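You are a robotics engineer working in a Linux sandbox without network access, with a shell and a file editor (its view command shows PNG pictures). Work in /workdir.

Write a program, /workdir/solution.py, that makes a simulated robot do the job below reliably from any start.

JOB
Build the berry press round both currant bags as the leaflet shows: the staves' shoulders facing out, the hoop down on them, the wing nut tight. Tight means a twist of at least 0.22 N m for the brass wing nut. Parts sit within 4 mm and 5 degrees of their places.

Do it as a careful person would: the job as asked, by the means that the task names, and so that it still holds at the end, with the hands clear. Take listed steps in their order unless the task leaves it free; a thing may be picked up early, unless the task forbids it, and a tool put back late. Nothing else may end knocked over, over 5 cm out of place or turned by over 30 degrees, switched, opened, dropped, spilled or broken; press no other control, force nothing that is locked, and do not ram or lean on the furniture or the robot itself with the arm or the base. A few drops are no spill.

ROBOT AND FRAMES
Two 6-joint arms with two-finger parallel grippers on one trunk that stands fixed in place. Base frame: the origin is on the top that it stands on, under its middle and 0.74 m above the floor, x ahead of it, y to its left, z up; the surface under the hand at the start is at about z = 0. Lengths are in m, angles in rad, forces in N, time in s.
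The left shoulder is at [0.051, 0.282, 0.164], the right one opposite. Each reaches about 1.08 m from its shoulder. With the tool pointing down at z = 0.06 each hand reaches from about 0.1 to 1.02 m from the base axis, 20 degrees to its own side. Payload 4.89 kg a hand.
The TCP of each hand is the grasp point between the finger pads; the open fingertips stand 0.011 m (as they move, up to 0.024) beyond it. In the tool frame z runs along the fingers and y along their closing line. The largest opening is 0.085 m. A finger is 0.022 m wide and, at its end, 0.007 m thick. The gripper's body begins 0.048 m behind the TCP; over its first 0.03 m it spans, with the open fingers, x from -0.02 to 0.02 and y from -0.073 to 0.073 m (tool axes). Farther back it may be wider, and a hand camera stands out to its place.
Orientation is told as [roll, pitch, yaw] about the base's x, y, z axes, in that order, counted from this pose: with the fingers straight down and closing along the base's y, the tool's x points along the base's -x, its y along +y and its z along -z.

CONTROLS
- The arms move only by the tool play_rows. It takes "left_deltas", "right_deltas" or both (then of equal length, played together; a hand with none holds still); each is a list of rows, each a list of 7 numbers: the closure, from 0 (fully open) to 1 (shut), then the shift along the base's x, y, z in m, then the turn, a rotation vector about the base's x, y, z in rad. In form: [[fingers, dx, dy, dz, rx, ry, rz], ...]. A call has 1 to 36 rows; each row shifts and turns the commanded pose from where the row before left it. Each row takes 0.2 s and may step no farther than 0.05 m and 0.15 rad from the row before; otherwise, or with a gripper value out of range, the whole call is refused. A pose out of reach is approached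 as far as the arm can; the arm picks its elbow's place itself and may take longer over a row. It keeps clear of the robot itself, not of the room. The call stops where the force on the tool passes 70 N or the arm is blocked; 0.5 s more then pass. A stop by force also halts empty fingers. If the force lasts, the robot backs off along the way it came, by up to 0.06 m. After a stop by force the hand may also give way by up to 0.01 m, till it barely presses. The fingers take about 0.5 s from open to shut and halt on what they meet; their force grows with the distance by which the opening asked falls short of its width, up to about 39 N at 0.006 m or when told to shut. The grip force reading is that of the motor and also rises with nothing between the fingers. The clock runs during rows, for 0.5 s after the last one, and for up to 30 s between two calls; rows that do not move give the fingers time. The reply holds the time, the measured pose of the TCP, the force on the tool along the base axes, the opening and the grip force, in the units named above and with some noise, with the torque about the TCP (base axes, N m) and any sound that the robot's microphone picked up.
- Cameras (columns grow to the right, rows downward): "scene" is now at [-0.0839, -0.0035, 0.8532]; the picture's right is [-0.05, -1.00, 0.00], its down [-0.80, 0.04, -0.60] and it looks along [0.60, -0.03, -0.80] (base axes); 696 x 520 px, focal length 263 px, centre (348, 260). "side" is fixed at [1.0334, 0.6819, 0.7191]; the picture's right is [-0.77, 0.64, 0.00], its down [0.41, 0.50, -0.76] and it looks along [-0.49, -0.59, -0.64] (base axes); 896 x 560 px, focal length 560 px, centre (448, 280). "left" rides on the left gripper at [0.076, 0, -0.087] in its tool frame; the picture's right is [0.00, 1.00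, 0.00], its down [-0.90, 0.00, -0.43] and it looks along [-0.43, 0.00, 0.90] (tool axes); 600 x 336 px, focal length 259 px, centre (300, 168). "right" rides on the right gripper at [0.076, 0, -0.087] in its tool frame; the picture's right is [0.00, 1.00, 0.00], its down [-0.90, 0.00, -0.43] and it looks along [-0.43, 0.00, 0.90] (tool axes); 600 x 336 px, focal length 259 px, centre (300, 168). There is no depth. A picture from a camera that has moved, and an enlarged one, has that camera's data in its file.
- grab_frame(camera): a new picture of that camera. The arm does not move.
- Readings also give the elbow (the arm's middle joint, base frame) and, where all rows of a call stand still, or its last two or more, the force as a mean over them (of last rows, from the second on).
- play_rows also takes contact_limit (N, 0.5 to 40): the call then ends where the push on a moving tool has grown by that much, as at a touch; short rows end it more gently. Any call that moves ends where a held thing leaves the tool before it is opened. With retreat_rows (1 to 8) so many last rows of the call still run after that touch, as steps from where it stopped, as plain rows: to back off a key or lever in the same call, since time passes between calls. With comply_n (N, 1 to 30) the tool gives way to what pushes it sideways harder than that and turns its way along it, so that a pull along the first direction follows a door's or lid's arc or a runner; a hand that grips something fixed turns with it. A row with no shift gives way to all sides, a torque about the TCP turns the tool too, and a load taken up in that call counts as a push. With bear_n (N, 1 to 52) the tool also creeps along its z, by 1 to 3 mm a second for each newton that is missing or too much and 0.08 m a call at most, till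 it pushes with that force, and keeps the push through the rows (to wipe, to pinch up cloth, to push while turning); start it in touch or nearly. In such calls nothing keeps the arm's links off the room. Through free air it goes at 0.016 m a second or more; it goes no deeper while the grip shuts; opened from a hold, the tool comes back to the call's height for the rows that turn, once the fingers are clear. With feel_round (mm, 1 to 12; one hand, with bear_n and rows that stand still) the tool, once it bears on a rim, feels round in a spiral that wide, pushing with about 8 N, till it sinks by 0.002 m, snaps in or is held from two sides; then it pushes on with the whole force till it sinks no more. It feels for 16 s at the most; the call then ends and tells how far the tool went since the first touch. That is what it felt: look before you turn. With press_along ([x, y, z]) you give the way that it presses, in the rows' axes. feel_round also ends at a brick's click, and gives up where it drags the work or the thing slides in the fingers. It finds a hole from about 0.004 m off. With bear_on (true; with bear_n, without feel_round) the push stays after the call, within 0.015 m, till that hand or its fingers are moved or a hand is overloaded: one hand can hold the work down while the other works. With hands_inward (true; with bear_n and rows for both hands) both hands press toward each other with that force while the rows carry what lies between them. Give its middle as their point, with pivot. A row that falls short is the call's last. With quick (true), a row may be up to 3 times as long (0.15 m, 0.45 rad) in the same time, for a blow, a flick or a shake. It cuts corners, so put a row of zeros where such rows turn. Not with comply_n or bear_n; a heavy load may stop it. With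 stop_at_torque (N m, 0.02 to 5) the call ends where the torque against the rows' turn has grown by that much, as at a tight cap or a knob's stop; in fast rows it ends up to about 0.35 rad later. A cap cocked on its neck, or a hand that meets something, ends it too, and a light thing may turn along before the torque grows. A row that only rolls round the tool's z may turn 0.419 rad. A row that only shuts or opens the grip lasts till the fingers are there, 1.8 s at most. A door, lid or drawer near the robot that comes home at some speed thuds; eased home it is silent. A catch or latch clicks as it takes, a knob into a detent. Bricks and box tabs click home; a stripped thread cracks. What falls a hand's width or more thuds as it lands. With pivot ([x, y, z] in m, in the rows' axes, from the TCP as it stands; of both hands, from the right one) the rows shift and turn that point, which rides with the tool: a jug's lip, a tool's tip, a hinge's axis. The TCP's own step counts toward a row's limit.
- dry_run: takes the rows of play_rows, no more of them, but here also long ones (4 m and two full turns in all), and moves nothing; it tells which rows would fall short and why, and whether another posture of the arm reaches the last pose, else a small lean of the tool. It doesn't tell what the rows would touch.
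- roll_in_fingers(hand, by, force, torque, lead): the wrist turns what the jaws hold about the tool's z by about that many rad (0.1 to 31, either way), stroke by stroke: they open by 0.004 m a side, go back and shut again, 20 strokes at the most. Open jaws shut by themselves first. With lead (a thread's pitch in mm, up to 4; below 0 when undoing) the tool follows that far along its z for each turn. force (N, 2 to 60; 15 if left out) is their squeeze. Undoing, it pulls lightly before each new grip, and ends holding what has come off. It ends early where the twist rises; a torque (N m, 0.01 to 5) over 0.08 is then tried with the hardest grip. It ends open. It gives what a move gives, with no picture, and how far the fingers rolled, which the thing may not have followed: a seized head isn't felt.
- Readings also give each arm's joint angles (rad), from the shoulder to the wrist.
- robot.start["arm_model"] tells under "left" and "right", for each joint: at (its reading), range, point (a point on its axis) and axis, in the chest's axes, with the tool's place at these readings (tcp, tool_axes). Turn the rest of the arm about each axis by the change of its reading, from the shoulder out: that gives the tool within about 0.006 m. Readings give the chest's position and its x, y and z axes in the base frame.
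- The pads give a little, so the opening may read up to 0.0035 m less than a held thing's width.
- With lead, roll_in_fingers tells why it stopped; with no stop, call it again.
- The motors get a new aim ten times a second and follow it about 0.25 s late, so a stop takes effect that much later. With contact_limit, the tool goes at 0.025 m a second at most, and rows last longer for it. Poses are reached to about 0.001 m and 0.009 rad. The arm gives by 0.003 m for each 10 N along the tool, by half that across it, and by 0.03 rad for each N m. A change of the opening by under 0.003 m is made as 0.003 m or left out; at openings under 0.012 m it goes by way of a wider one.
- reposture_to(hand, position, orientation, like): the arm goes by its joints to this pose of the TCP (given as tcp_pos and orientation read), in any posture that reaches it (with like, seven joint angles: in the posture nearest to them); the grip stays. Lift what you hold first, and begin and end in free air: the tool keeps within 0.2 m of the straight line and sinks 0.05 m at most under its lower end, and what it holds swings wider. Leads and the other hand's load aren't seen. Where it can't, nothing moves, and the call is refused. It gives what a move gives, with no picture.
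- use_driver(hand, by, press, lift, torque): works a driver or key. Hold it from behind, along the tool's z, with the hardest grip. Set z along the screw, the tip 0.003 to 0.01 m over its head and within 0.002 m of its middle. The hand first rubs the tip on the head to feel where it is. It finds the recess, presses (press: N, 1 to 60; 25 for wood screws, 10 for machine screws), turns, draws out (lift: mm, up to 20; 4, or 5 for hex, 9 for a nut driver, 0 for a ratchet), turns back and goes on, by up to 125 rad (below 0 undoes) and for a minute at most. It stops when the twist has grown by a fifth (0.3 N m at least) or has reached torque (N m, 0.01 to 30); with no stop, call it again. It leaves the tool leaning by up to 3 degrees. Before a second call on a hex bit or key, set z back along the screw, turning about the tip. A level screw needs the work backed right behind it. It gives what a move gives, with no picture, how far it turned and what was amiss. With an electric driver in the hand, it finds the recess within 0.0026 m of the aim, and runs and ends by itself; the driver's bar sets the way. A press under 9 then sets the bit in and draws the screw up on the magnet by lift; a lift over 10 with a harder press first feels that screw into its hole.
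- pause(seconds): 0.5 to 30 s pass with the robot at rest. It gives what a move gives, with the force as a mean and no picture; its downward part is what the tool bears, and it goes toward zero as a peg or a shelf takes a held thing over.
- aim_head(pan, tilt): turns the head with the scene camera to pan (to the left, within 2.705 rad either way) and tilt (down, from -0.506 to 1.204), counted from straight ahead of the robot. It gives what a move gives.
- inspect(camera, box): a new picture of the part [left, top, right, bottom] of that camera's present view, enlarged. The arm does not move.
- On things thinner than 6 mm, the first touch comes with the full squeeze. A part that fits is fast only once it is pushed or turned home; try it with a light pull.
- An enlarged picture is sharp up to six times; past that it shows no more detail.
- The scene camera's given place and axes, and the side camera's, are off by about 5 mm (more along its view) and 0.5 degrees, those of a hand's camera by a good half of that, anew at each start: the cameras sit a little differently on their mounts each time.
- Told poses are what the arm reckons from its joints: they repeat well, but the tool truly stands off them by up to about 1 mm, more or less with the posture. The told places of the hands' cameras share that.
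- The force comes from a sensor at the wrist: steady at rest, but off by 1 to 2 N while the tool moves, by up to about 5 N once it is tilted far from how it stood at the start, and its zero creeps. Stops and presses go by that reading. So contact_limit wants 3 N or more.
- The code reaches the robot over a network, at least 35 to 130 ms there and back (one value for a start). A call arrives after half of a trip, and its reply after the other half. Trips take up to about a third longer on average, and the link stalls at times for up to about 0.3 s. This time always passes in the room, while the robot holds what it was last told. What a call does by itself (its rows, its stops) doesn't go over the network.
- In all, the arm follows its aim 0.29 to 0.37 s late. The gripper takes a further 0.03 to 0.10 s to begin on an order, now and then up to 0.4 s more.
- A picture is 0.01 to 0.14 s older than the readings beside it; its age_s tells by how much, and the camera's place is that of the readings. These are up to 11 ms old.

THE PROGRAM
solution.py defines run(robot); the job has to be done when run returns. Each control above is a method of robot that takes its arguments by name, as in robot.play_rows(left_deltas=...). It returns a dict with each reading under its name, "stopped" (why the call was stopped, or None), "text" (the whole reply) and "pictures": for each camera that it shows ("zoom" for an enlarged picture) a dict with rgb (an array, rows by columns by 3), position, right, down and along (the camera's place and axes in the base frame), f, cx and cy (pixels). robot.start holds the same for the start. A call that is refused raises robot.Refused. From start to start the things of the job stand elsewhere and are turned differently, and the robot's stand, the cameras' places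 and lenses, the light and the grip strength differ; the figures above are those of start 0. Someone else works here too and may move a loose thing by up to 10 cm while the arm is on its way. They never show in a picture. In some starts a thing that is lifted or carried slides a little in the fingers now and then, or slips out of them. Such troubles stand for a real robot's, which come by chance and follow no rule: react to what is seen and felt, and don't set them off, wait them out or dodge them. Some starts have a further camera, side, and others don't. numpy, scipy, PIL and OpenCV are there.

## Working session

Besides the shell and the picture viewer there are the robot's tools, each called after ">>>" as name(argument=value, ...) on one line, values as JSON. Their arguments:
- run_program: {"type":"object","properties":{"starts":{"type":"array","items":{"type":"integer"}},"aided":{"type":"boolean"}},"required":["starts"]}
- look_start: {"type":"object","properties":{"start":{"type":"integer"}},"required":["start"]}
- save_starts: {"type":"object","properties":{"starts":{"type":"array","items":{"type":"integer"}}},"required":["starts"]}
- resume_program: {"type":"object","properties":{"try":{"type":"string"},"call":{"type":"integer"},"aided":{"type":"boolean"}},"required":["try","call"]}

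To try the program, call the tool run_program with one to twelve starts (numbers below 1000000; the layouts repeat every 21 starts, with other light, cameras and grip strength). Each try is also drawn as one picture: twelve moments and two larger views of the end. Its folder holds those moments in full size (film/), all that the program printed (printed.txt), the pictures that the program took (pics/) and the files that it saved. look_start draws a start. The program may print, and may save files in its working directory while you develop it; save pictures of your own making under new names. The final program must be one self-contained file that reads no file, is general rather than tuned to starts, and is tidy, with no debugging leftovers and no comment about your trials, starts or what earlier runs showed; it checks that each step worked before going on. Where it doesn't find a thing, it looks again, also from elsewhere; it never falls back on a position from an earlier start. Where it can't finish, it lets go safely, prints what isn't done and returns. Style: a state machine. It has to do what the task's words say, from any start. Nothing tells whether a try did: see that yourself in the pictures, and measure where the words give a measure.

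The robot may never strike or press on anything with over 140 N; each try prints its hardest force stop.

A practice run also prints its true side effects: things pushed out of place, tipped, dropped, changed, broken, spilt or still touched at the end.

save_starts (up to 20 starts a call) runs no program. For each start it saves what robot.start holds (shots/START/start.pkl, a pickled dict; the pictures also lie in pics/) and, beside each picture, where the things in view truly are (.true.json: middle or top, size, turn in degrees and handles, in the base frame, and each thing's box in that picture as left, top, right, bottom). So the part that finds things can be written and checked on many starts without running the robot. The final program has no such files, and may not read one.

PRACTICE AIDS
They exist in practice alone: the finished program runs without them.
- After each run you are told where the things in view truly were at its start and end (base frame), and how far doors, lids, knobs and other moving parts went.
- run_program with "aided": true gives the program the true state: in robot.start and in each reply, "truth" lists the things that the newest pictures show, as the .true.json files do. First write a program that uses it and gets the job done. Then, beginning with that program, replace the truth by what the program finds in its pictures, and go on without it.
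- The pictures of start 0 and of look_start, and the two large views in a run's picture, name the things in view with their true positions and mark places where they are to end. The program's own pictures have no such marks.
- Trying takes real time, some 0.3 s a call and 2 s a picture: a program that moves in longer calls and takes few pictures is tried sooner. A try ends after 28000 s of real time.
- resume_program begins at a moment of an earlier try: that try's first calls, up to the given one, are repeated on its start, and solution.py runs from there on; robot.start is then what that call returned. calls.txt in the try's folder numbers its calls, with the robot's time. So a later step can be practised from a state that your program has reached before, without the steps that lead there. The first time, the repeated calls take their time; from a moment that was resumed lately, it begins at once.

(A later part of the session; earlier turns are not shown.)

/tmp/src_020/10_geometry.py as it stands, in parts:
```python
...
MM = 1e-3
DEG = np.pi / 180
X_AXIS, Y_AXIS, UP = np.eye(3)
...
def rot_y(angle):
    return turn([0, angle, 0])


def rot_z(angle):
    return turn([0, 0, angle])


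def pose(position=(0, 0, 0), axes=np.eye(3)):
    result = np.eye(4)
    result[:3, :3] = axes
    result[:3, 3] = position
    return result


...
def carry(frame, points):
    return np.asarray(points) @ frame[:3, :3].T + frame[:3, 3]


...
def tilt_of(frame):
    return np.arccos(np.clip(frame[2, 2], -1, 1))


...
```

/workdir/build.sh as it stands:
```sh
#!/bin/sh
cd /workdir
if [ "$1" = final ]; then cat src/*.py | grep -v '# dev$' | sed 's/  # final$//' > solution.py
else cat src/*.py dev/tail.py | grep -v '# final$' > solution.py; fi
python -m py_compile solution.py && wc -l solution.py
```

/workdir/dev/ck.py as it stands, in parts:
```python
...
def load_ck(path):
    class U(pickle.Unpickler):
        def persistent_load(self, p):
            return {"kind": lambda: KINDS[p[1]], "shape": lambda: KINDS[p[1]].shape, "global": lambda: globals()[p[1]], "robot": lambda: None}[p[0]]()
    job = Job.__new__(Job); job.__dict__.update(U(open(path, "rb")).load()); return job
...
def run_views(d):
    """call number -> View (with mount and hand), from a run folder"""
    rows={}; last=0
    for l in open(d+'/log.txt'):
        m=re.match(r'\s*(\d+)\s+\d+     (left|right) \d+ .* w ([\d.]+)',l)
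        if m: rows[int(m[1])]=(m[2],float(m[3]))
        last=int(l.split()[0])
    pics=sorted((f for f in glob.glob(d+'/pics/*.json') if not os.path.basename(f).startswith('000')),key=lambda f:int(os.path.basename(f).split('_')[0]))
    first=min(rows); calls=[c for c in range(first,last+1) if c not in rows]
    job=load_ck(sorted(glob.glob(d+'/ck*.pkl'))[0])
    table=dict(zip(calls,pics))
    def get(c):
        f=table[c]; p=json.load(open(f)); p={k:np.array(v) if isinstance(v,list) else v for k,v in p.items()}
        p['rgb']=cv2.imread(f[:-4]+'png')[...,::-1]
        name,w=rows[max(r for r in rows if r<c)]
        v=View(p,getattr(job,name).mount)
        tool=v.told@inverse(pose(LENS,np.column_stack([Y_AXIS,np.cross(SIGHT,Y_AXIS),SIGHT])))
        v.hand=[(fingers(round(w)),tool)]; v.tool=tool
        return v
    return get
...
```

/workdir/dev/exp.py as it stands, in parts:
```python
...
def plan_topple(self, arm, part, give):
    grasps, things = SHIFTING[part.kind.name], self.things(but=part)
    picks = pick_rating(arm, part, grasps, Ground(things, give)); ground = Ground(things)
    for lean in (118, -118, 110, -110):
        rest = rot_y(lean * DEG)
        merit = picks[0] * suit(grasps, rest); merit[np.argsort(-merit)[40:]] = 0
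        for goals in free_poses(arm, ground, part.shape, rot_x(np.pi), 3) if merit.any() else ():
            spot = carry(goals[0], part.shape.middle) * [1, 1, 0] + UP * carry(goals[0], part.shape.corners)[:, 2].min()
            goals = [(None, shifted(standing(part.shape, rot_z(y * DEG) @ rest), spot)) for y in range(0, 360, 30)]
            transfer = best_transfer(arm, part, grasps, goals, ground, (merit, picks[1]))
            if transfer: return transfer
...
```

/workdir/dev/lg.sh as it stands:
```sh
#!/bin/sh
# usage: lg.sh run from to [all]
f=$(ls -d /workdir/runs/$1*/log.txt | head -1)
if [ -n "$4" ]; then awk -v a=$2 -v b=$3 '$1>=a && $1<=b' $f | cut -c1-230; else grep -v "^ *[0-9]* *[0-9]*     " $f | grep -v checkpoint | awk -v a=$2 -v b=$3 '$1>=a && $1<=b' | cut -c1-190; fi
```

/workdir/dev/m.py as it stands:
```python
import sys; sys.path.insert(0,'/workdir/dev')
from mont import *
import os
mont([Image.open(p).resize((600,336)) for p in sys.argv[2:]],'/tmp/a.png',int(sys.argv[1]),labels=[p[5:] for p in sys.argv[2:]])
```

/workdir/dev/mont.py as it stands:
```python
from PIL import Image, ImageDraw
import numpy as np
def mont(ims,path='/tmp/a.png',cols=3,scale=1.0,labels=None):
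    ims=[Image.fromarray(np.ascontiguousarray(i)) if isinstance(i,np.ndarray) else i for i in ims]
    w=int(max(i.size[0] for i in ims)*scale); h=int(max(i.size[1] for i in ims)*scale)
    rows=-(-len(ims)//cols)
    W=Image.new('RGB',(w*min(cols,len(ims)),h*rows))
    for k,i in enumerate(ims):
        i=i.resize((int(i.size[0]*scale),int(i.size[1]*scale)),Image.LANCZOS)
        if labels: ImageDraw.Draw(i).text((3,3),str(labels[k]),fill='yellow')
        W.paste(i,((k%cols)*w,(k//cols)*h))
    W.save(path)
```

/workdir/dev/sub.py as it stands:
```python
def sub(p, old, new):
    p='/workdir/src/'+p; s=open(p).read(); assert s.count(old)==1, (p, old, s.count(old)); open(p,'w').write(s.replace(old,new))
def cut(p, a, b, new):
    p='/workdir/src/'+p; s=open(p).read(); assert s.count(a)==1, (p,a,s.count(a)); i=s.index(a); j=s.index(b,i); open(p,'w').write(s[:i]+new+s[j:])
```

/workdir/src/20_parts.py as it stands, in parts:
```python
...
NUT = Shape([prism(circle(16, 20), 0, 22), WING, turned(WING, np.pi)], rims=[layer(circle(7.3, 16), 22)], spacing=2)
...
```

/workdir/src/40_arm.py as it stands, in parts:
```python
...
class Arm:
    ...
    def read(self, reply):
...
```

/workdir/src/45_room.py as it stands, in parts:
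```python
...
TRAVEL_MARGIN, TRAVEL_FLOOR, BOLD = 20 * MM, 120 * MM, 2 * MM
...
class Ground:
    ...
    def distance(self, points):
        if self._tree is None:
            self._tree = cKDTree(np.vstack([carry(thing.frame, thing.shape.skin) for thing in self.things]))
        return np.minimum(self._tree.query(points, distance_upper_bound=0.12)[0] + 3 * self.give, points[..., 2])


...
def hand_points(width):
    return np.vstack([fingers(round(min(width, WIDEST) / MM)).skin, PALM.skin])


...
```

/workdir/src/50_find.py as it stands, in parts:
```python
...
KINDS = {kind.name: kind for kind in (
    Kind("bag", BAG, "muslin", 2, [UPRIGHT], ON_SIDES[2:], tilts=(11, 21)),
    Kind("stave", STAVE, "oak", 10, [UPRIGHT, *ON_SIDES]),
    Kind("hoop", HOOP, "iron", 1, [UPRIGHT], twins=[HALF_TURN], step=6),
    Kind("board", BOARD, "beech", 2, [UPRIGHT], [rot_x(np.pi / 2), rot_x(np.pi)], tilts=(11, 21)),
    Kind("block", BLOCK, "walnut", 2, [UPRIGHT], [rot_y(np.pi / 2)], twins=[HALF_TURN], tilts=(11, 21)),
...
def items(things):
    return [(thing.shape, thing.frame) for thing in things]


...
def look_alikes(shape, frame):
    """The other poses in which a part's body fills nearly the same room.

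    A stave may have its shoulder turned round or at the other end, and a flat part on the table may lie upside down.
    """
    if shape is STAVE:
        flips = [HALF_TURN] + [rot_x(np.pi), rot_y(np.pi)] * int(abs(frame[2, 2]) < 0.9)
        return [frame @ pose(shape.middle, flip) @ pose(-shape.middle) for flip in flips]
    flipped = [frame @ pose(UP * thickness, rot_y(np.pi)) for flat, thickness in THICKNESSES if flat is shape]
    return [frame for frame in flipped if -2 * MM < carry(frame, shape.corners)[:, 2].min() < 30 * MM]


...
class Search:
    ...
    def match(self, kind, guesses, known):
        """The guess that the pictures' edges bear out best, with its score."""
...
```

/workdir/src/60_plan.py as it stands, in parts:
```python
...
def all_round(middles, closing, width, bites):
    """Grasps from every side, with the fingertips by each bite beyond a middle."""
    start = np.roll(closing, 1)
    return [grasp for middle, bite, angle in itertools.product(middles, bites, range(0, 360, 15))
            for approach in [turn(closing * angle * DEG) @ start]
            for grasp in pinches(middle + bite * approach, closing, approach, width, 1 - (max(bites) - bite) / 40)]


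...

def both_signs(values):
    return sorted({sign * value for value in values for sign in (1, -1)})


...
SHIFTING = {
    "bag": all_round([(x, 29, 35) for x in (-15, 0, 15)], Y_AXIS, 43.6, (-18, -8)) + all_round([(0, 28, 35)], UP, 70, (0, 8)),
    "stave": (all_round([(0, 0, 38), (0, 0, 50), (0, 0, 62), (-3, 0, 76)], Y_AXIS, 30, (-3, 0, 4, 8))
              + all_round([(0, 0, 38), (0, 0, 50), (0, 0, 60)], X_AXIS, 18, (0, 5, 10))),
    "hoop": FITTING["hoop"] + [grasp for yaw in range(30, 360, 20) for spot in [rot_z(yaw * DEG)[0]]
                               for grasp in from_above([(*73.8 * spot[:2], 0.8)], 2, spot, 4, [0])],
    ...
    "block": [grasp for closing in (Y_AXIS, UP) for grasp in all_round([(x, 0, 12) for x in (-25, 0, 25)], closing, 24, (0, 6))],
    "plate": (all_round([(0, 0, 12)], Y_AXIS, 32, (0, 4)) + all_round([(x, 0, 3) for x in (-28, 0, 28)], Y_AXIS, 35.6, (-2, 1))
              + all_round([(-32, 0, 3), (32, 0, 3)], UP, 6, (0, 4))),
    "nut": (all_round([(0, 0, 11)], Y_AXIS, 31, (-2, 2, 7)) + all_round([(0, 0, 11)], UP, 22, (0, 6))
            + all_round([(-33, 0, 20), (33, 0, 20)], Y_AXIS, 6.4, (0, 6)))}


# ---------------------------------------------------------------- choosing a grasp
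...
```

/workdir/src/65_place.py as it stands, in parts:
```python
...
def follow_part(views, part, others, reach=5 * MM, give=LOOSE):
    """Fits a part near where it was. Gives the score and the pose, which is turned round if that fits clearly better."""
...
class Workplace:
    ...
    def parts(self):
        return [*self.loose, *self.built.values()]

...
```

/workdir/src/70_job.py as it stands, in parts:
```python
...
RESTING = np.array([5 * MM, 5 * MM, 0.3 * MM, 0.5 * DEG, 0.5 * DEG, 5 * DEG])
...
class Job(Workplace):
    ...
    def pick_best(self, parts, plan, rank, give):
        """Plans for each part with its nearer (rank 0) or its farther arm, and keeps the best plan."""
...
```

```bash
cd /workdir && grep -n "== board" runs/023_start29/log.txt | head -3; a=$(grep "== board" runs/023_start29/log.txt | sed -n 2p | awk '{print $1}'); dev/lg.sh 023_start29 $a $((a+130)) | cut -c1-150 | head -70
```

```text
503: 476   686 == board 0 left [0.611 0.186 0.024] merit 0.392 16 3 give 0 t 878.1
508: 479   693 == board 0 left [0.609 0.183 0.024] merit 0.392 16 3 give 0 t 886.9
516: 485   701 == board 0 left [0.608 0.184 0.021] merit 0.392 16 3 give 0 t 896.8
 479   689   seen 0.822 newest 0.822 [-1.9 -3.1 -0] 0.409 tilt 0.812 z 9.04
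 479   693 == board 0 left [0.609 0.183 0.024] merit 0.392 16 3 give 0 t 886.9
 482   696   seen 0.806 newest 0.806 [0.093 0.188 -0.021] 0.114 tilt 0.757 z 9.1
 485   698   seen 0.732 newest 0.75 [-0.9 1.2 -2.6] 0.455 tilt 0.812 z 6.41
 485   701 == board 0 left [0.608 0.184 0.021] merit 0.392 16 3 give 0 t 896.8
 488   704   seen 0.808 newest 0.808 [0.3 -0.9 0.1] 0.277 tilt 0.654 z 6.63
 491   705   seen 0.706 newest 0.713 [-0.493 0.786 -0.587] 0.396 tilt 0.775 z 5.96
 494   708   gripped 0 32.4 [0.2 0.2 1]
 498   717   in hand 0.832 0.784 [-1.1 -0.7 1.1] [0 -0.5 -1] 14
 499   719   base 0.646 [1.7 0.4 0.6] -0.0109
 502   727   lowered [0.6 -0.4 1.5] [-1 -1.1 0.9] [0.09 -0.22 0.19] True
 508   733   base 0.719 [0.45 0.8 -0.046] -0.0788
 509   734   seen 0.855 newest 0.82 [-0.477 -0.014 -0.626] 0.274 tilt 0.183 z 99.2
 509   734   misfit 1.54 0.337
 509   737 == board 1 left [0.615 0.391 0.022] merit 0.365 16 3 give 0 t 943.0
 512   740   seen 0.848 newest 0.848 [2.9 -2.4 -0] 0.0709 tilt 0.272 z 7.75
 512   743 == board 1 left [0.618 0.388 0.022] merit 0.365 16 3 give 0 t 951.1
 515   745   seen 0.83 newest 0.83 [-0.007 0.104 -0.046] 0.129 tilt 0.398 z 7.65
 518   747   seen 0.825 newest 0.808 [-0.184 -0.456 -0.093] 0.216 tilt 0.364 z 7.51
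 521   750   gripped 0 33 [-1.1 -0.5 0.4]
 523   755 !! Setback the left arm did not arrive: stopped in row 22 (left hand): the held thing left the tool; the commanded pose is now the measured
 526   757 leaflet 0.81 [0.342 -0.024] -8.03
 552   774   base 0.528 [8.1 0.9 -1.4] 0.174
 552   774   audit board 0 0.446 0.149
 552   779   again nut 0.467
 552   780   again block 0.517
 552   780   again block 0.578
 552   782 stock left missing {}
 552   783 == board 1 left [0.549 0.126 0.019] merit 0.437 16 3 give 0 t 993.7
 555   789   seen 0.659 newest 0.659 [-4.9 -4 0.2] 0.582 tilt 0.892 z 4.07
 555   790 == board 1 left [0.544 0.122 0.019] merit 0.437 16 3 give 0 t 1006.6
 558   792   seen 0.695 newest 0.695 [-0.136 0.262 0.109] 0.328 tilt 0.902 z 4.31
 561   794   seen 0.758 newest 0.784 [0.1 0.5 2.3] 0.309 tilt 0.689 z 6.78
 564   796   gripped 0 32.4 [-0.5 -0.4 0.1]
 567   802   in hand 0.884 0.831 [1.6 -0.8 -0.5] [-0.105 -0.315 -0.523] 14
 568   804   base 0.304 [-4.8 -4.7 -0.1] -0.6
 568   804 !! Setback the press's base is not where it was
 571   829   in hand 0.875 0.823 [-1 1.1 -1] [0.051 -0.147 -0.036] 14
 574   832   lowered [0.622 0.452 0.753] [-0.2 -0.8 0.8] [0.14 -0.11 -0.04] True
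 580   836   seen 0.841 newest 0.781 [-0.059 0.097 0.567] 0.319 tilt 0.252 z 8.39
 580   837 == board 1 left [0.57 0.278 0.022] merit 0.351 16 3 give 0 t 1058.5
 583   840   seen 0.854 newest 0.854 [1.4 -0.2 -0] 0.452 tilt 0.621 z 8.2
 586   842   seen 0.701 newest 0.585 [-0.464 0.202 0.085] 0.314 tilt 0.738 z 8.24
 589   844   gripped 0 32.5 [-0.4 0.1 1.1]
 592   850   in hand 0.842 0.794 [1.1 -1.2 0] [-1.1 0.3 -0.9] 14
 593   851   base 0.329 [-5.8 -2.6 -0.2] -0.603
 593   851 !! Setback the press's base is not where it was
 596   892   in hand 0.799 0.753 [-0.2 1.5 -0.2] [0.786 -0.501 -0.11] 14
 599   896   lowered [0.767 0.605 0.663] [-0.2 0.1 1.2] [-0.08 -0.04 0.02] True
 605   900   seen 0.784 newest 0.774 [0.528 -0.787 0.409] 0.479 tilt 0.476 z 8.14
 605   901 == board 1 left [0.571 0.278 0.022] merit 0.218 16 3 give 0 t 1113.1
 608   903   seen 0.803 newest 0.803 [0.279 -0.025 0.123] 0.206 tilt 0.396 z 8.3
```

```bash
cd /workdir && ls runs/025_start22/pics | sort -n | sed -n 1,8p; cat > /tmp/t.py <<'E'
exec(open('/workdir/dev/ck.py').read())
for d in ('runs/025_start22','runs/026_start40'):
    get=run_views(d)
    for l in open(d+'/log.txt'):
        m=re.match(r'\s*(\d+)\s+\d+ == (nut) \S+ (left|right) \[(.*?)\]',l)
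        if not m: continue
        c=int(m[1]); job=load_ck(d+f'/ck{c:04d}.pkl'); p=next(p for p in job.loose if p.kind.name=='nut')
        seen=[int(x.split()[0]) for x in open(d+'/log.txt') if '  seen' in x and int(x.split()[0])>c][:1]
        s,f=follow_part([get(seen[0])],p,job.parts(),8*MM,RESTING)
        print(d,c,round(tilt_of(p.frame)/DEG),round(s,2),round(tilt_of(f)/DEG),carry(f,NUT.corners)[:,2].min().round(4))
E
python /tmp/t.py
```

```text
487_zoom.json
487_zoom.png
491_zoom.json
491_zoom.png
494_zoom.json
494_zoom.png
501_scene.json
501_scene.png
runs/025_start22 857 2 0.0 2 0.0183
runs/025_start22 919 0 0.48 0 0.0089
runs/025_start22 953 1 0.79 179 0.0078
runs/025_start22 1014 0 0.53 0 0.0092
runs/025_start22 1045 1 0.57 1 0.0186
runs/025_start22 1052 1 0.8 179 0.0093
runs/025_start22 1059 1 0.8 179 0.0093
runs/025_start22 1119 0 0.49 0 0.0094
runs/025_start22 1140 179 0.0 179 0.0084
runs/025_start22 1173 0 0.84 0 0.0084
runs/026_start40 646 1 0.0 1 0.0181
runs/026_start40 654 1 0.81 179 0.008
runs/026_start40 715 0 0.53 0 0.0088
runs/026_start40 736 1 0.54 1 0.0184
runs/026_start40 743 1 0.74 179 0.008
runs/026_start40 804 0 0.51 0 0.0089
runs/026_start40 835 2 0.83 178 0.0085
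runs/026_start40 896 0 0.51 0 0.0089
runs/026_start40 927 0 0.85 180 0.0083
runs/026_start40 934 0 0.75 180 0.0086
runs/026_start40 995 0 0.5 0 0.0091
runs/026_start40 1026 0 0.42 0 0.0182
runs/026_start40 1086 0 0.52 0 0.0086
runs/026_start40 1089 0 0.44 0 0.0087
runs/026_start40 1113 2 0.61 1 0.0185
runs/026_start40 1120 1 0.76 180 0.0087
```

```bash
cd /workdir && sed -i 's/    table=dict(zip(calls,pics))/    table=dict(zip(calls,pics[1:] if first>1 else pics))/' dev/ck.py && python /tmp/t.py
```

```text
runs/025_start22 857 2 0.78 179 0.008
runs/025_start22 919 0 0.4 0 0.0088
runs/025_start22 953 1 0.77 179 0.0079
runs/025_start22 1014 0 0.49 180 -0.0008
runs/025_start22 1045 1 0.55 1 0.0187
runs/025_start22 1052 1 0.56 1 0.0192
runs/025_start22 1059 1 0.57 1 0.0194
runs/025_start22 1119 0 0.46 180 -0.0005
runs/025_start22 1140 179 0.84 179 0.0084
runs/025_start22 1173 0 0.81 0 0.0084
runs/026_start40 646 1 0.79 179 0.0081
runs/026_start40 654 1 0.62 1 0.0182
runs/026_start40 715 0 0.49 180 -0.0011
runs/026_start40 736 1 0.59 1 0.0183
runs/026_start40 743 1 0.77 179 0.008
runs/026_start40 804 0 0.48 180 -0.0011
runs/026_start40 835 2 0.75 179 0.0086
runs/026_start40 896 0 0.5 180 -0.0011
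runs/026_start40 927 0 0.61 0 0.0184
runs/026_start40 934 0 0.79 180 0.0086
runs/026_start40 995 0 0.49 180 -0.0008
runs/026_start40 1026 0 0.8 180 0.0083
runs/026_start40 1086 0 0.49 179 -0.0013
runs/026_start40 1089 0 0.42 0 0.0087
runs/026_start40 1113 2 0.77 179 0.0083
runs/026_start40 1120 1 0.78 180 0.0085
```

```bash
cd /workdir && sed -n 1,60p src/45_room.py; cat > /tmp/t.py <<'E'
exec(open('/workdir/dev/ck.py').read())
import collections
t=time.time()
for name,gs in SHIFTING.items():
    sh=KINDS[name].shape; c=collections.defaultdict(list)
    for g in gs:
        pts=carry(g.frame,hand_points(g.width+2*MM)); pts=pts[np.linalg.norm(pts-sh.middle,axis=1)<sh.radius]
        c[round(g.width/MM,1)].append(sh.distance(pts).min()/MM if len(pts) else 99)
    print(name,{w:(len(v),int((np.array(v)>0).sum()),int((np.array(v)>-0.5).sum()),int((np.array(v)>2).sum())) for w,v in c.items()})
print(time.time()-t)
E
python /tmp/t.py
```

```text
# ---------------------------------------------------------------- what stands in the hand's way

CORNER, CELLS = np.array([0.0, -0.85]), np.array([850, 1700])
MARGINS = np.array([1, 2, 3.5, 6, 10]) * MM
TRAVEL_MARGIN, TRAVEL_FLOOR, BOLD = 20 * MM, 120 * MM, 2 * MM


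class Thing:
    """A shape at a known pose. `soft` tells how much more than others it may be brushed."""

    def __init__(self, shape, frame, soft=1):
        self.shape, self.frame, self.soft = shape, frame, soft
        self._drawn_at, self._patches = None, {}

    @property
    def middle(self):
        return carry(self.frame, self.shape.middle)

    def patches(self, margin):
        """The heights of its bodies, grown by the margin, each with its window in the height map."""
        if self._drawn_at is not self.frame:
            self._drawn_at, self._patches = self.frame, {}
        if margin not in self._patches:
            self._patches[margin] = [self._patch(solid, margin) for solid in self.shape.solids]
        return self._patches[margin]

    def _patch(self, solid, margin):
        corners = carry(self.frame, solid.corners)
        low, high = (np.clip((end[:2] - CORNER) / MM, 0, CELLS).astype(int)
                     for end in (corners.min(0) - margin, corners.max(0) + margin + MM))
        x, y = (CORNER[k] + MM * (np.arange(low[k], high[k], dtype=np.float32) + 0.5) for k in (0, 1))
        top = np.full((len(x), len(y)), corners[:, 2].max() + margin, np.float32)
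        bottom = np.full_like(top, -1)
        for nx, ny, nz, offset in solid.planes @ inverse(self.frame):
            height = (margin - offset - nx * x[:, None] - ny * y) / (nz if abs(nz) > 1e-6 else 1e-6)
            np.minimum(top, height, out=top) if nz > -1e-6 else np.maximum(bottom, height, out=bottom)
        return np.s_[low[0]:high[0], low[1]:high[1]], np.where(top >= bottom, top, 0)


class Ground:
    """The table and some things on it, as height maps. What is clear of them stays so on the way up.

    `give` takes that much off the things, for moves that go by touch where no way is quite clear.
    """

    def __init__(self, things, give=0.0):
        self.things, self.give, self._maps, self._tree = list(things), give, {}, None

    def heights(self, points, margin=0.0):
        if margin not in self._maps:
            heights = self._maps[margin] = np.full(CELLS, margin, np.float32)
            for thing in self.things:
                for window, patch in thing.patches(margin - self.give * thing.soft):
                    np.maximum(heights[window], patch, out=heights[window])
        cells = np.clip((points[..., :2] - CORNER) / MM, 0, CELLS - 1).astype(int)
        return self._maps[margin][cells[..., 0], cells[..., 1]]

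    def depth(self, points, margin):
bag {43.6: (288, 256, 264, 0), 70.0: (96, 60, 72, 0)}
stave {30.0: (768, 708, 719, 0), 18.0: (432, 432, 432, 0)}
hoop {14.0: (26, 20, 22, 0), 4.0: (34, 28, 28, 0)}
board {14.0: (288, 60, 60, 0), 28.0: (96, 80, 96, 0), 47.8: (96, 72, 72, 0), 12.0: (576, 148, 164, 0)}
block {24.0: (576, 524, 536, 0)}
plate {32.0: (96, 12, 12, 0), 35.6: (288, 264, 264, 0), 6.0: (192, 136, 136, 0)}
nut {31.0: (144, 144, 144, 0), 22.0: (96, 52, 56, 0), 6.4: (192, 136, 136, 0)}
1.5653812885284424
```

```bash
cd /workdir && cat > /tmp/p.py <<'E'
exec(open('/workdir/dev/sub.py').read())
sub('60_plan.py','def both_signs','''def flush(shape, grasp):
    """Whether the fingers close on the faces that the grasp means, and not on a wider piece of the part."""
    return shape.distance(carry(grasp.frame, hand_points(grasp.width + 2 * MM))).min() > 0


def both_signs''')
sub('60_plan.py','''Y_AXIS, 6.4, (0, 6)))}
''','''Y_AXIS, 6.4, (0, 6)))}
SHIFTING = {name: [grasp for grasp in grasps if flush(KINDS[name].shape, grasp)] for name, grasps in SHIFTING.items()}
''')
sub('60_plan.py','''    "plate": (all_round([(0, 0, 12)], Y_AXIS, 32, (0, 4)) +''','''    "plate": (all_round([(0, 0, 12)], Y_AXIS, 32, (0, 4)) + all_round([(0, 0, 18)], Y_AXIS, 32, (0, 4))
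              +''')
sub('50_find.py','''    flipped = [frame @ pose(UP * thickness, rot_y(np.pi)) for flat, thickness in THICKNESSES if flat is shape]
''','''    flipped = [frame @ pose(UP * thickness, rot_z(yaw * DEG) @ rot_y(np.pi))
               for flat, thickness in THICKNESSES if flat is shape for yaw in (-8, 0, 8)]
''')
E
python /tmp/p.py; grep -n -A3 '"plate": (all_round' src/60_plan.py; ./build.sh; time python -c "
exec(open('/workdir/dev/ck.py').read()); print({k:len(v) for k,v in SHIFTING.items()})"; cat > /tmp/t.py <<'E'
exec(open('/workdir/dev/ck.py').read())
for d in ('runs/025_start22','runs/026_start40'):
    get=run_views(d); out=[]
    for l in open(d+'/log.txt'):
        m=re.match(r'\s*(\d+)\s+\d+ == (nut) \S+ (left|right) \[(.*?)\]',l)
        if not m: continue
        c=int(m[1]); job=load_ck(d+f'/ck{c:04d}.pkl'); p=next(p for p in job.loose if p.kind.name=='nut')
        seen=[int(x.split()[0]) for x in open(d+'/log.txt') if '  seen' in x and int(x.split()[0])>c][:1]
        s,f=follow_part([get(seen[0])],p,job.parts(),8*MM,RESTING)
        out.append(f"{c}:{round(tilt_of(p.frame)/DEG)}>{round(tilt_of(f)/DEG)} {s:.2f}")
    print(out)
E
python /tmp/t.py
```

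```text
80:    "plate": (all_round([(0, 0, 12)], Y_AXIS, 32, (0, 4)) + all_round([(0, 0, 18)], Y_AXIS, 32, (0, 4))
81-              + all_round([(x, 0, 3) for x in (-28, 0, 28)], Y_AXIS, 35.6, (-2, 1))
82-              + all_round([(-32, 0, 3), (32, 0, 3)], UP, 6, (0, 4))),
83-    "nut": (all_round([(0, 0, 11)], Y_AXIS, 31, (-2, 2, 7)) + all_round([(0, 0, 11)], UP, 22, (0, 6))
2307 solution.py
{'bag': 316, 'stave': 1140, 'hoop': 48, 'board': 360, 'block': 524, 'plate': 460, 'nut': 332}
['857:2>179 0.78', '919:0>180 0.44', '953:1>179 0.77', '1014:0>180 0.49', '1045:1>179 0.78', '1052:1>179 0.79', '1059:1>179 0.79', '1119:0>180 0.46', '1140:179>179 0.84', '1173:0>0 0.81']
['646:1>179 0.79', '654:1>179 0.78', '715:0>180 0.49', '736:1>179 0.77', '743:1>179 0.78', '804:0>180 0.48', '835:2>179 0.75', '896:0>180 0.50', '927:0>180 0.78', '934:0>180 0.79', '995:0>180 0.49', '1026:0>180 0.80', '1086:0>179 0.49', '1089:0>179 0.47', '1113:2>179 0.77', '1120:1>180 0.78']
real	0m4.256s
user	0m4.965s
sys	0m0.063s
```

```bash
cd /workdir && sed -i 's/for lean in (118, -118, 110, -110):/for lean in (118, -118, 110, -110, 104, -104, 98, -98):/; s/TOPPLE = .*/TOPPLE = ["board", "plate"]/' dev/exp.py && cat > /tmp/t.py <<'E'
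exec(open('/workdir/dev/ck.py').read())
exec(open('/workdir/dev/exp.py').read())
for ck in ('runs/023_start22/ck0439.pkl','runs/023_start40/ck0476.pkl','runs/023_start24/ck0642.pkl','runs/023_start34/ck0513.pkl'):
    job=load_ck(ck)
    for name in ('board','plate'):
        parts=[p for p in job.loose if p.kind.name==name]
        ok=any(job.pick_best(parts, lambda *a: plan_topple(job,*a), rank, give) for give,rank in itertools.product((0.0,BOLD),(0,1)))
        print(ck,name,ok, ok and (job.arm.name, round(tilt_of(job.transfer.goal)/DEG), job.transfer.grasp.width))
E
python /tmp/t.py
```

```text
runs/023_start22/ck0439.pkl board True ('left', 104, 0.047799999999999995)
runs/023_start22/ck0439.pkl plate True ('right', 118, 0.032)
runs/023_start40/ck0476.pkl board True ('left', 104, 0.047799999999999995)
runs/023_start40/ck0476.pkl plate True ('right', 104, 0.032)
runs/023_start24/ck0642.pkl board True ('left', 104, 0.047799999999999995)
runs/023_start24/ck0642.pkl plate True ('right', 118, 0.032)
runs/023_start34/ck0513.pkl board True ('left', 104, 0.047799999999999995)
runs/023_start34/ck0513.pkl plate True ('right', 104, 0.032)
```

```bash
cd /workdir && sed -i 's/TOPPLE = .*/TOPPLE = ["board", "plate", "nut"]/' dev/exp.py && ./build.sh
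```

```text
2307 solution.py
```

>>> resume_program(try="023_start22", call=439)

```text
start 22: the program ran to its end; ended at 1963 s after 634 calls; force stops 0; side effects: none; picture: runs/027_start22/film.png
truly, at the start (base frame, m): red press base middle [0.451, -0.058, 0.099], turned 89.0 degrees; oak press stave middle [0.526, -0.476, 0.056], turned -51.0 degrees; oak press stave middle [0.641, -0.378, 0.056], turned -16.0 degrees; oak press stave middle [0.402, -0.355, 0.056], turned -180.0 degrees; oak press stave middle [0.402, -0.299, 0.056], turned -180.0 degrees; oak press stave middle [0.342, -0.315, 0.048], turned 109.0 degrees; oak press stave middle [0.6, -0.581, 0.009], turned 59.0 degrees; oak press stave middle [0.641, -0.447, 0.056], turned -120.0 degrees; oak press stave middle [0.467, -0.355, 0.056], turned 0.0 degrees; oak press stave middle [0.467, -0.299, 0.056], turned 0.0 degrees; oak press stave middle [0.345, -0.222, 0.048], turned 97.0 degrees; muslin currant bag middle [0.663, -0.198, 0.039], turned -5.0 degrees; half-round press board middle [0.595, 0.391, 0.022], turned -168.0 degrees; dark press block middle [0.467, 0.384, 0.02], turned 87.0 degrees; muslin currant bag middle [0.513, -0.333, 0.043], turned -87.0 degrees; half-round press board middle [0.648, 0.128, 0.021], turned 111.0 degrees
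truly, at the end (base frame, m): red press base middle [0.451, -0.058, 0.099], turned 89.0 degrees; oak press stave middle [0.401, -0.111, 0.078], turned -126.0 degrees; oak press stave middle [0.505, -0.08, 0.078], turned -18.0 degrees; oak press stave middle [0.377, -0.078, 0.078], turned -163.0 degrees; oak press stave middle [0.505, -0.038, 0.078], turned 17.0 degrees; oak press stave middle [0.378, -0.037, 0.078], turned 160.0 degrees; oak press stave middle [0.441, -0.125, 0.078], turned -91.0 degrees; oak press stave middle [0.48, -0.113, 0.078], turned -55.0 degrees; oak press stave middle [0.482, -0.005, 0.078], turned 53.0 degrees; oak press stave middle [0.403, -0.004, 0.078], turned 125.0 degrees; oak press stave middle [0.442, 0.009, 0.078], turned 89.0 degrees; muslin currant bag middle [0.411, -0.06, 0.065], turned 87.0 degrees; half-round press board middle [0.473, -0.059, 0.114], turned -90.0 degrees; dark press block middle [0.443, -0.033, 0.14], turned 89.0 degrees; muslin currant bag middle [0.471, -0.059, 0.065], turned -91.0 degrees; half-round press board middle [0.409, -0.058, 0.114], turned 89.0 degrees
== TOPPLE board left [0.649 0.127 0.021] [0.572 0.3 0.064]
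!! Setback the board is not where it was
== TOPPLE plate right [0.656 -0.299 0.016] [0.533 -0.363 0.048]
!! Setback the plate is not where it was
== TOPPLE nut left [0.458 0.206 0.025] [0.457 0.224 0.059]
!! Setback the nut is not where it was
!! Setback the board is not where it was
!! Setback the plate is not where it was
!! Setback the plate is not where it was
!! Setback the fingers met something at the nut
!! Setback the fingers met something at the nut
  final hoop 0 0.75 1.12 0.442
  final board 1 0.663 0.919 0.271
  final board 0 0.678 0.69 0.317
  final block 0 0.727 0.267 0.907
  final block 1 0.614 1.49 0.659
  final plate 0 0.745 0.388 0.732
The press is built and its nut is tight.
```

>>> resume_program(try="023_start40", call=476)

```text
start 40: the program ran to its end; ended at 1846 s after 455 calls; force stops 0; side effects: none; picture: runs/028_start40/film.png
truly, at the start (base frame, m): red press base middle [0.452, 0.036, 0.099], turned 90.0 degrees; oak press stave middle [0.624, -0.328, 0.056], turned -60.0 degrees; oak press stave middle [0.402, -0.311, 0.056], turned 180.0 degrees; oak press stave middle [0.402, -0.255, 0.056], turned -180.0 degrees; oak press stave middle [0.402, -0.199, 0.056], turned -180.0 degrees; oak press stave middle [0.36, -0.223, 0.048], turned -12.0 degrees; oak press stave middle [0.473, -0.45, 0.015], turned -22.0 degrees; oak press stave middle [0.31, -0.347, 0.009], turned 28.0 degrees; oak press stave middle [0.467, -0.255, 0.056], turned 0.0 degrees; oak press stave middle [0.434, -0.146, 0.056], turned 5.0 degrees; oak press stave middle [0.348, -0.121, 0.048], turned 166.0 degrees; muslin currant bag middle [0.527, -0.155, 0.043], turned 70.0 degrees; half-round press board middle [0.608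, 0.471, 0.022], turned 179.0 degrees; dark press block middle [0.397, 0.508, 0.02], turned 1.0 degrees; muslin currant bag middle [0.55, -0.325, 0.043], turned -90.0 degrees; half-round press board middle [0.659, 0.259, 0.02], turned -152.0 degrees
truly, at the end (base frame, m): red press base middle [0.452, 0.036, 0.099], turned 90.0 degrees; oak press stave middle [0.482, -0.018, 0.078], turned -55.0 degrees; oak press stave middle [0.379, 0.015, 0.078], turned -162.0 degrees; oak press stave middle [0.506, 0.016, 0.078], turned -18.0 degrees; oak press stave middle [0.403, 0.09, 0.078], turned 127.0 degrees; oak press stave middle [0.506, 0.057, 0.078], turned 18.0 degrees; oak press stave middle [0.442, -0.031, 0.078], turned -90.0 degrees; oak press stave middle [0.404, -0.018, 0.078], turned -125.0 degrees; oak press stave middle [0.378, 0.057, 0.078], turned 163.0 degrees; oak press stave middle [0.442, 0.103, 0.078], turned 91.0 degrees; oak press stave middle [0.481, 0.091, 0.078], turned 54.0 degrees; muslin currant bag middle [0.471, 0.037, 0.065], turned -90.0 degrees; half-round press board middle [0.474, 0.037, 0.114], turned -90.0 degrees; dark press block middle [0.443, 0.011, 0.14], turned 91.0 degrees; muslin currant bag middle [0.412, 0.036, 0.065], turned 89.0 degrees; half-round press board middle [0.41, 0.035, 0.114], turned 91.0 degrees
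== TOPPLE board left [0.658 0.259 0.02] [0.619 0.372 0.064]
!! Setback the board is not where it was
== TOPPLE plate right [0.657 -0.209 0.016] [0.544 -0.255 0.051]
!! Setback the plate is not where it was
== TOPPLE nut left [0.459 0.302 0.024] [0.593 0.249 0.059]
!! Setback the nut is not where it was
  final hoop 0 0.797 0.647 0.125
  final board 1 0.67 1.4 0.606
  final board 0 0.694 1.06 0.735
  final block 0 0.729 1.08 0.903
  final block 1 0.576 1.61 0.454
  final plate 0 0.84 0.845 0.625
The press is built and its nut is tight.
```

```bash
cd /workdir; dev/lg.sh 027_start22 560 1080 | grep -E "==|!!|handover|taken|lowered|seen|stock|gripped" | cut -c1-130 | head -120
```

```text
 561   118   seen 0.242 newest 0.24 [-2.3 1.2 -0.5] 0.845 tilt 118.1 z 7.53
 561   118 !! Setback the nut is not where it was
 579   147 stock left missing {}
 579   148 == board 1 left [0.596 0.39 0.023] merit 0.437 16 3 give 0 t 1040.0
 582   155   seen 0.887 newest 0.887 [-0.026 0.227 -0.143] 0.272 tilt 0.484 z 8.25
 585   157   seen 0.894 newest 0.846 [0.422 -0.118 -0.785] 0.206 tilt 0.519 z 7.61
 588   159   gripped 0 19.6 [0.8 -1.1 2]
 595   172   lowered [-0.107 -0.293 -0.664] [-0.1 -0.2 2] [-0.03 -0.05 -0.01] True
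 602   177   seen 0.788 newest 0.721 [0.113 0.098 0.038] 0.438 tilt 0.108 z 99.9
 602   179 == board None left [0.531 0.263 0.023] merit 1.03 16 16 give 0 t 1103.8
 605   183   seen 0.846 newest 0.846 [-0.09 0.207 0.018] 0.126 tilt 179.3 z 9.05
 608   186   seen 0.902 newest 0.902 [-0.103 -0.229 -0.288] 0.274 tilt 179.4 z 8.79
 611   189   gripped 0.1 20 [0.2 0.2 -0.4]
 614   198   handover gap 16.7 [0.589 -0.567 -0.576] [-0.5 0.8 0.1]
 620   210   taken None 0.916 0 [-2.3 -0.6 1.5] 47.9
 629   249   lowered [-0.5 0.4 8.3] [-0.2 -0.6 1.1] [0.08 0.01 -0.02] True
 635   253   seen 0.386 newest 0.316 [-2.3 -1.1 0.4] 1.02 tilt 0.0352 z 8.25
 635   253 !! Setback the board is not where it was
 663   278 stock right missing {}
 663   279 == board 0 right [0.554 -0.357 0.035] merit 0.413 16 3 give 0 t 1210.8
 666   285   seen 0.771 newest 0.771 [-1 -0.6 -0] 0.126 tilt 12.3 z 8.89
 669   287   seen 0.835 newest 0.849 [0.198 -0.024 0.37] 0.354 tilt 12.6 z 9.03
 672   289   gripped 0 19.8 [-0.4 0.3 1.2]
 679   305   lowered [0.384 -0.179 0.771] [1.3 0.8 1.5] [0 0.18 -0.1] True
 686   312   seen 0.913 newest 0.877 [-0.061 0.402 0.078] 0.273 tilt 0.153 z 100
 686   314 == block 0 left [0.63 0.261 0.021] merit 0.748 16 10 give 0 t 1158.3
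 690   321   seen 0.823 newest 0.823 [-0.27 0.304 -0.04] 0.0837 tilt 0.963 z 8.55
 693   323   seen 0.912 newest 0.874 [0.3 0.1 -1] 0.19 tilt 1.07 z 7.52
 696   326   gripped 0.1 19.8 [-0.1 0.5 0.7]
 704   342   lowered [-0.071 -0.561 0.439] [0.1 0.3 1.5] [-0.04 0.01 0.02] True
 711   348   seen 0.818 newest 0.789 [0.399 0.32 -0.283] 0.414 tilt 0.378 z 127.5
 711   349 == block 1 left [0.468 0.383 0.021] merit 0.571 16 10 give 0 t 1311.8
 715   357   seen 0.853 newest 0.853 [-0.251 0.351 -0.026] 0.268 tilt 0.278 z 8.65
 718   359   seen 0.885 newest 0.826 [-0.5 -0.3 -1.3] 0.0357 tilt 0.244 z 7.4
 721   361   gripped 0.1 19.9 [-0.2 -1 1.7]
 729   378   lowered [0.6 -0.2 -1] [0.1 -0.1 2.8] [0 0.02 0.01] True
 736   382   seen 0.769 newest 0.703 [0.443 0.216 -0.482] 0.29 tilt 0.235 z 127.4
 736   384 == plate None left [0.72 0.139 0.021] merit 1.05 16 16 give 0 t 1369.7
 739   387   seen 0.249 newest 0.249 [7.8 1.4 -0] 0.663 tilt 91.9 z 0.576
 739   387 !! Setback the plate is not where it was
 767   409 stock left missing {}
 767   411 == plate None left [0.72 0.402 0.038] merit 1.14 16 16 give 0 t 1399.4
 770   416   seen 0.189 newest 0.189 [6.3 -7.6 -0] 1.75 tilt 127.0 z 8.41
 770   416 !! Setback the plate is not where it was
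 798   450 stock left missing {'plate': 1}
 825   476 stock right missing {}
 825   477 == plate None right [0.508 -0.344 0.017] merit 1.14 16 16 give 0 t 1476.8
 828   482   seen 0.75 newest 0.75 [-0.48 -0.313 0.131] 0.605 tilt 179.9 z 8.57
 831   484   seen 0.832 newest 0.877 [-0.043 0.096 0.106] 0.216 tilt 179.8 z 8.67
 834   486   gripped 0.5 19.7 [0.4 -0.3 1.3]
 837   493   handover gap 15.7 [-0.408 0.782 0.471] [0.2 -0.8 -0.6]
 843   500   taken None 0.641 -1.5 [1.3 0.7 0.8] 36.1
 853   519   lowered [0.362 -0.437 0.634] [0.1 0.3 0.7] [-0.05 -0.05 0.01] True
 859   522   seen 0.85 newest 0.862 [-0.3 -0.1 0.9] 0.051 tilt 0.0365 z 8.71
 859   522 == plate 0 left [0.54 0.272 0.018] merit 1.01 16 10 give 0 t 1561.3
 862   524   seen 0.869 newest 0.869 [0.138 -0.025 0.094] 0.0975 tilt 0.0944 z 8.76
 865   525   seen 0.835 newest 0.785 [-0.169 -0.015 -0.094] 0.0319 tilt 0.112 z 8.65
 868   527   gripped -0.5 19.8 [0.1 -0.1 1.6]
 876   543   lowered [0.8 -0.1 0.9] [0.7 0.5 0.4] [-0.05 0.1 0.02] True
 883   548   seen 0.782 newest 0.757 [-0.11 -0.146 0.365] 0.188 tilt 0.138 z 152.3
 883   549 == nut None left [0.436 0.2 0.023] merit 0.328 3 16 give 0 t 1604.4
 887   553   seen 0.747 newest 0.747 [-0.587 -0.037 0.123] 0.331 tilt 140.5 z 8.26
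 890   555   seen 0.812 newest 0.805 [0.305 0.053 0.134] 0.282 tilt 140.7 z 8.43
 892   556 !! Setback the fingers met something at the nut
 910   572 stock left missing {}
 910   573 == nut None left [0.436 0.2 0.023] merit 0.373 6 16 give 0 t 1641.1
 913   576   seen 0.806 newest 0.806 [0.004 0.003 -0.027] 0.135 tilt 140.1 z 8.46
 916   578   seen 0.817 newest 0.78 [-0.009 -0.098 0.131] 0.106 tilt 140.2 z 8.61
 918   579 !! Setback the fingers met something at the nut
 946   601 stock left missing {}
 946   602 == nut None left [0.434 0.201 0.023] merit 0.164 3 16 give 0 t 1681.4
 949   607   seen 0.744 newest 0.744 [0.004 -0.075 0.049] 0.342 tilt 140.4 z 8.4
 952   609   seen 0.819 newest 0.822 [0.145 0.095 0.21] 0.285 tilt 140.6 z 8.64
 955   612   gripped 0.1 19.7 [-1.3 1.5 3.6]
 958   619   handover gap 16.4 [0.399 -0.526 -0.751] [-0.651 0.418 -0.634]
 964   629   taken None 0.341 0.9 [0.1 0.2 1.2] 22.1
 973   645   lowered [0.2 -0.6 1] [0.3 0.5 2.3] [-0.05 -0.11 0.09] True
 979   649   seen 0.838 newest 0.812 [-0.042 0.08 0.636] 0.482 tilt 0.178 z 8.42
 979   649 == nut 0 right [0.54 -0.359 0.024] merit 0.774 16 10 give 0 t 1759.9
 982   651   seen 0.817 newest 0.817 [0.096 0.195 0.085] 0.298 tilt 0.241 z 8.49
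 985   653   seen 0.826 newest 0.81 [0.065 -0.151 -0.157] 0.242 tilt 0.137 z 8.36
 988   655   gripped -0.5 19.1 [-0.4 0.2 0.4]
 995   666   lowered [0.3 0.2 1] [0.1 0.9 -2.1] [-0.17 0 -0.02] True
1001   681   seen 0.873 newest 0.873 [0.382 -0.036 0.067] 0.152 tilt 0.055 z 180.1
1009   693   seen 0.882 newest 0.882 [-0.504 0.108 0.083] 0.374 tilt 0.328 z 178.3
1017   703   seen 0.863 newest 0.863 [0.187 -0.41 0.021] 0.553 tilt 0.363 z 177.0
1025   718   seen 0.872 newest 0.872 [-0.092 -0.067 0.106] 0.0835 tilt 0.302 z 175.4
1033   732   seen 0.881 newest 0.881 [0.311 -0.341 0.1] 0.768 tilt 0.471 z 173.9
1041   745   seen 0.84 newest 0.84 [0.427 0.66 -0.035] 0.521 tilt 0.316 z 172.7
1049   767   seen 0.856 newest 0.856 [0.354 -0.124 0.055] 0.465 tilt 0.249 z 171.2
```

```bash
cd /workdir && dev/lg.sh 028_start40 600 1080 | grep -E "==|!!|handover|taken|stock" | cut -c1-130 | head -40
```

```text
 617   141 stock left missing {}
 617   142 == board 1 left [0.608 0.472 0.023] merit 0.437 16 3 give 0 t 1132.0
 641   178 == board None left [0.562 0.391 0.023] merit 1.03 16 16 give 0 t 1190.4
 654   195   handover gap 15.6 [0.584 -0.567 -0.58] [-0.5 0.9 0.2]
 660   204   taken None 0.65 0.1 [1.8 0.3 0] 48
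 675   241 == board 0 right [0.585 -0.187 0.022] merit 0.351 16 3 give 0 t 1283.0
 698   271 == block 0 left [0.398 0.51 0.021] merit 0.813 16 10 give 0 t 1251.2
 723   305 == block 1 left [0.465 0.422 0.021] merit 0.637 16 10 give 0 t 1381.8
 746   333 == plate None right [0.524 -0.299 0.017] merit 1.14 16 16 give 0 t 1335.7
 759   349   handover gap 15.8 [0.71 0.548 -0.442] [-0.648 -0.715 0.262]
 765   359   taken None 0.362 -1.6 [-2.6 4.2 3.2] 36.1
 780   384 == plate 0 left [0.525 0.382 0.018] merit 1.01 16 10 give 0 t 1511.6
 804   415 == nut None left [0.617 0.293 0.025] merit 1.05 16 16 give 0 t 1555.9
 816   430   handover gap 14.4 [0.494 -0.593 -0.636] [-0.753 0.568 -0.332]
 822   442   taken None 0.504 0.4 [0.4 -2 -0.7] 30.4
 837   463 == nut 0 right [0.539 -0.262 0.024] merit 0.774 16 10 give 0 t 1634.7
```

```bash
cd /workdir && python dev/m.py 3 runs/027_start22/o0635_lost.jpg runs/027_start22/o0669_approach.jpg runs/027_start22/o0739_lost.jpg runs/027_start22/o0770_lost.jpg runs/027_start22/o0890_approach.jpg runs/027_start22/o0916_approach.jpg runs/027_start22/o0825_stock.jpg runs/027_start22/o0910_stock.jpg runs/027_start22/o0663_stock.jpg
```

```text
(no output)
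```

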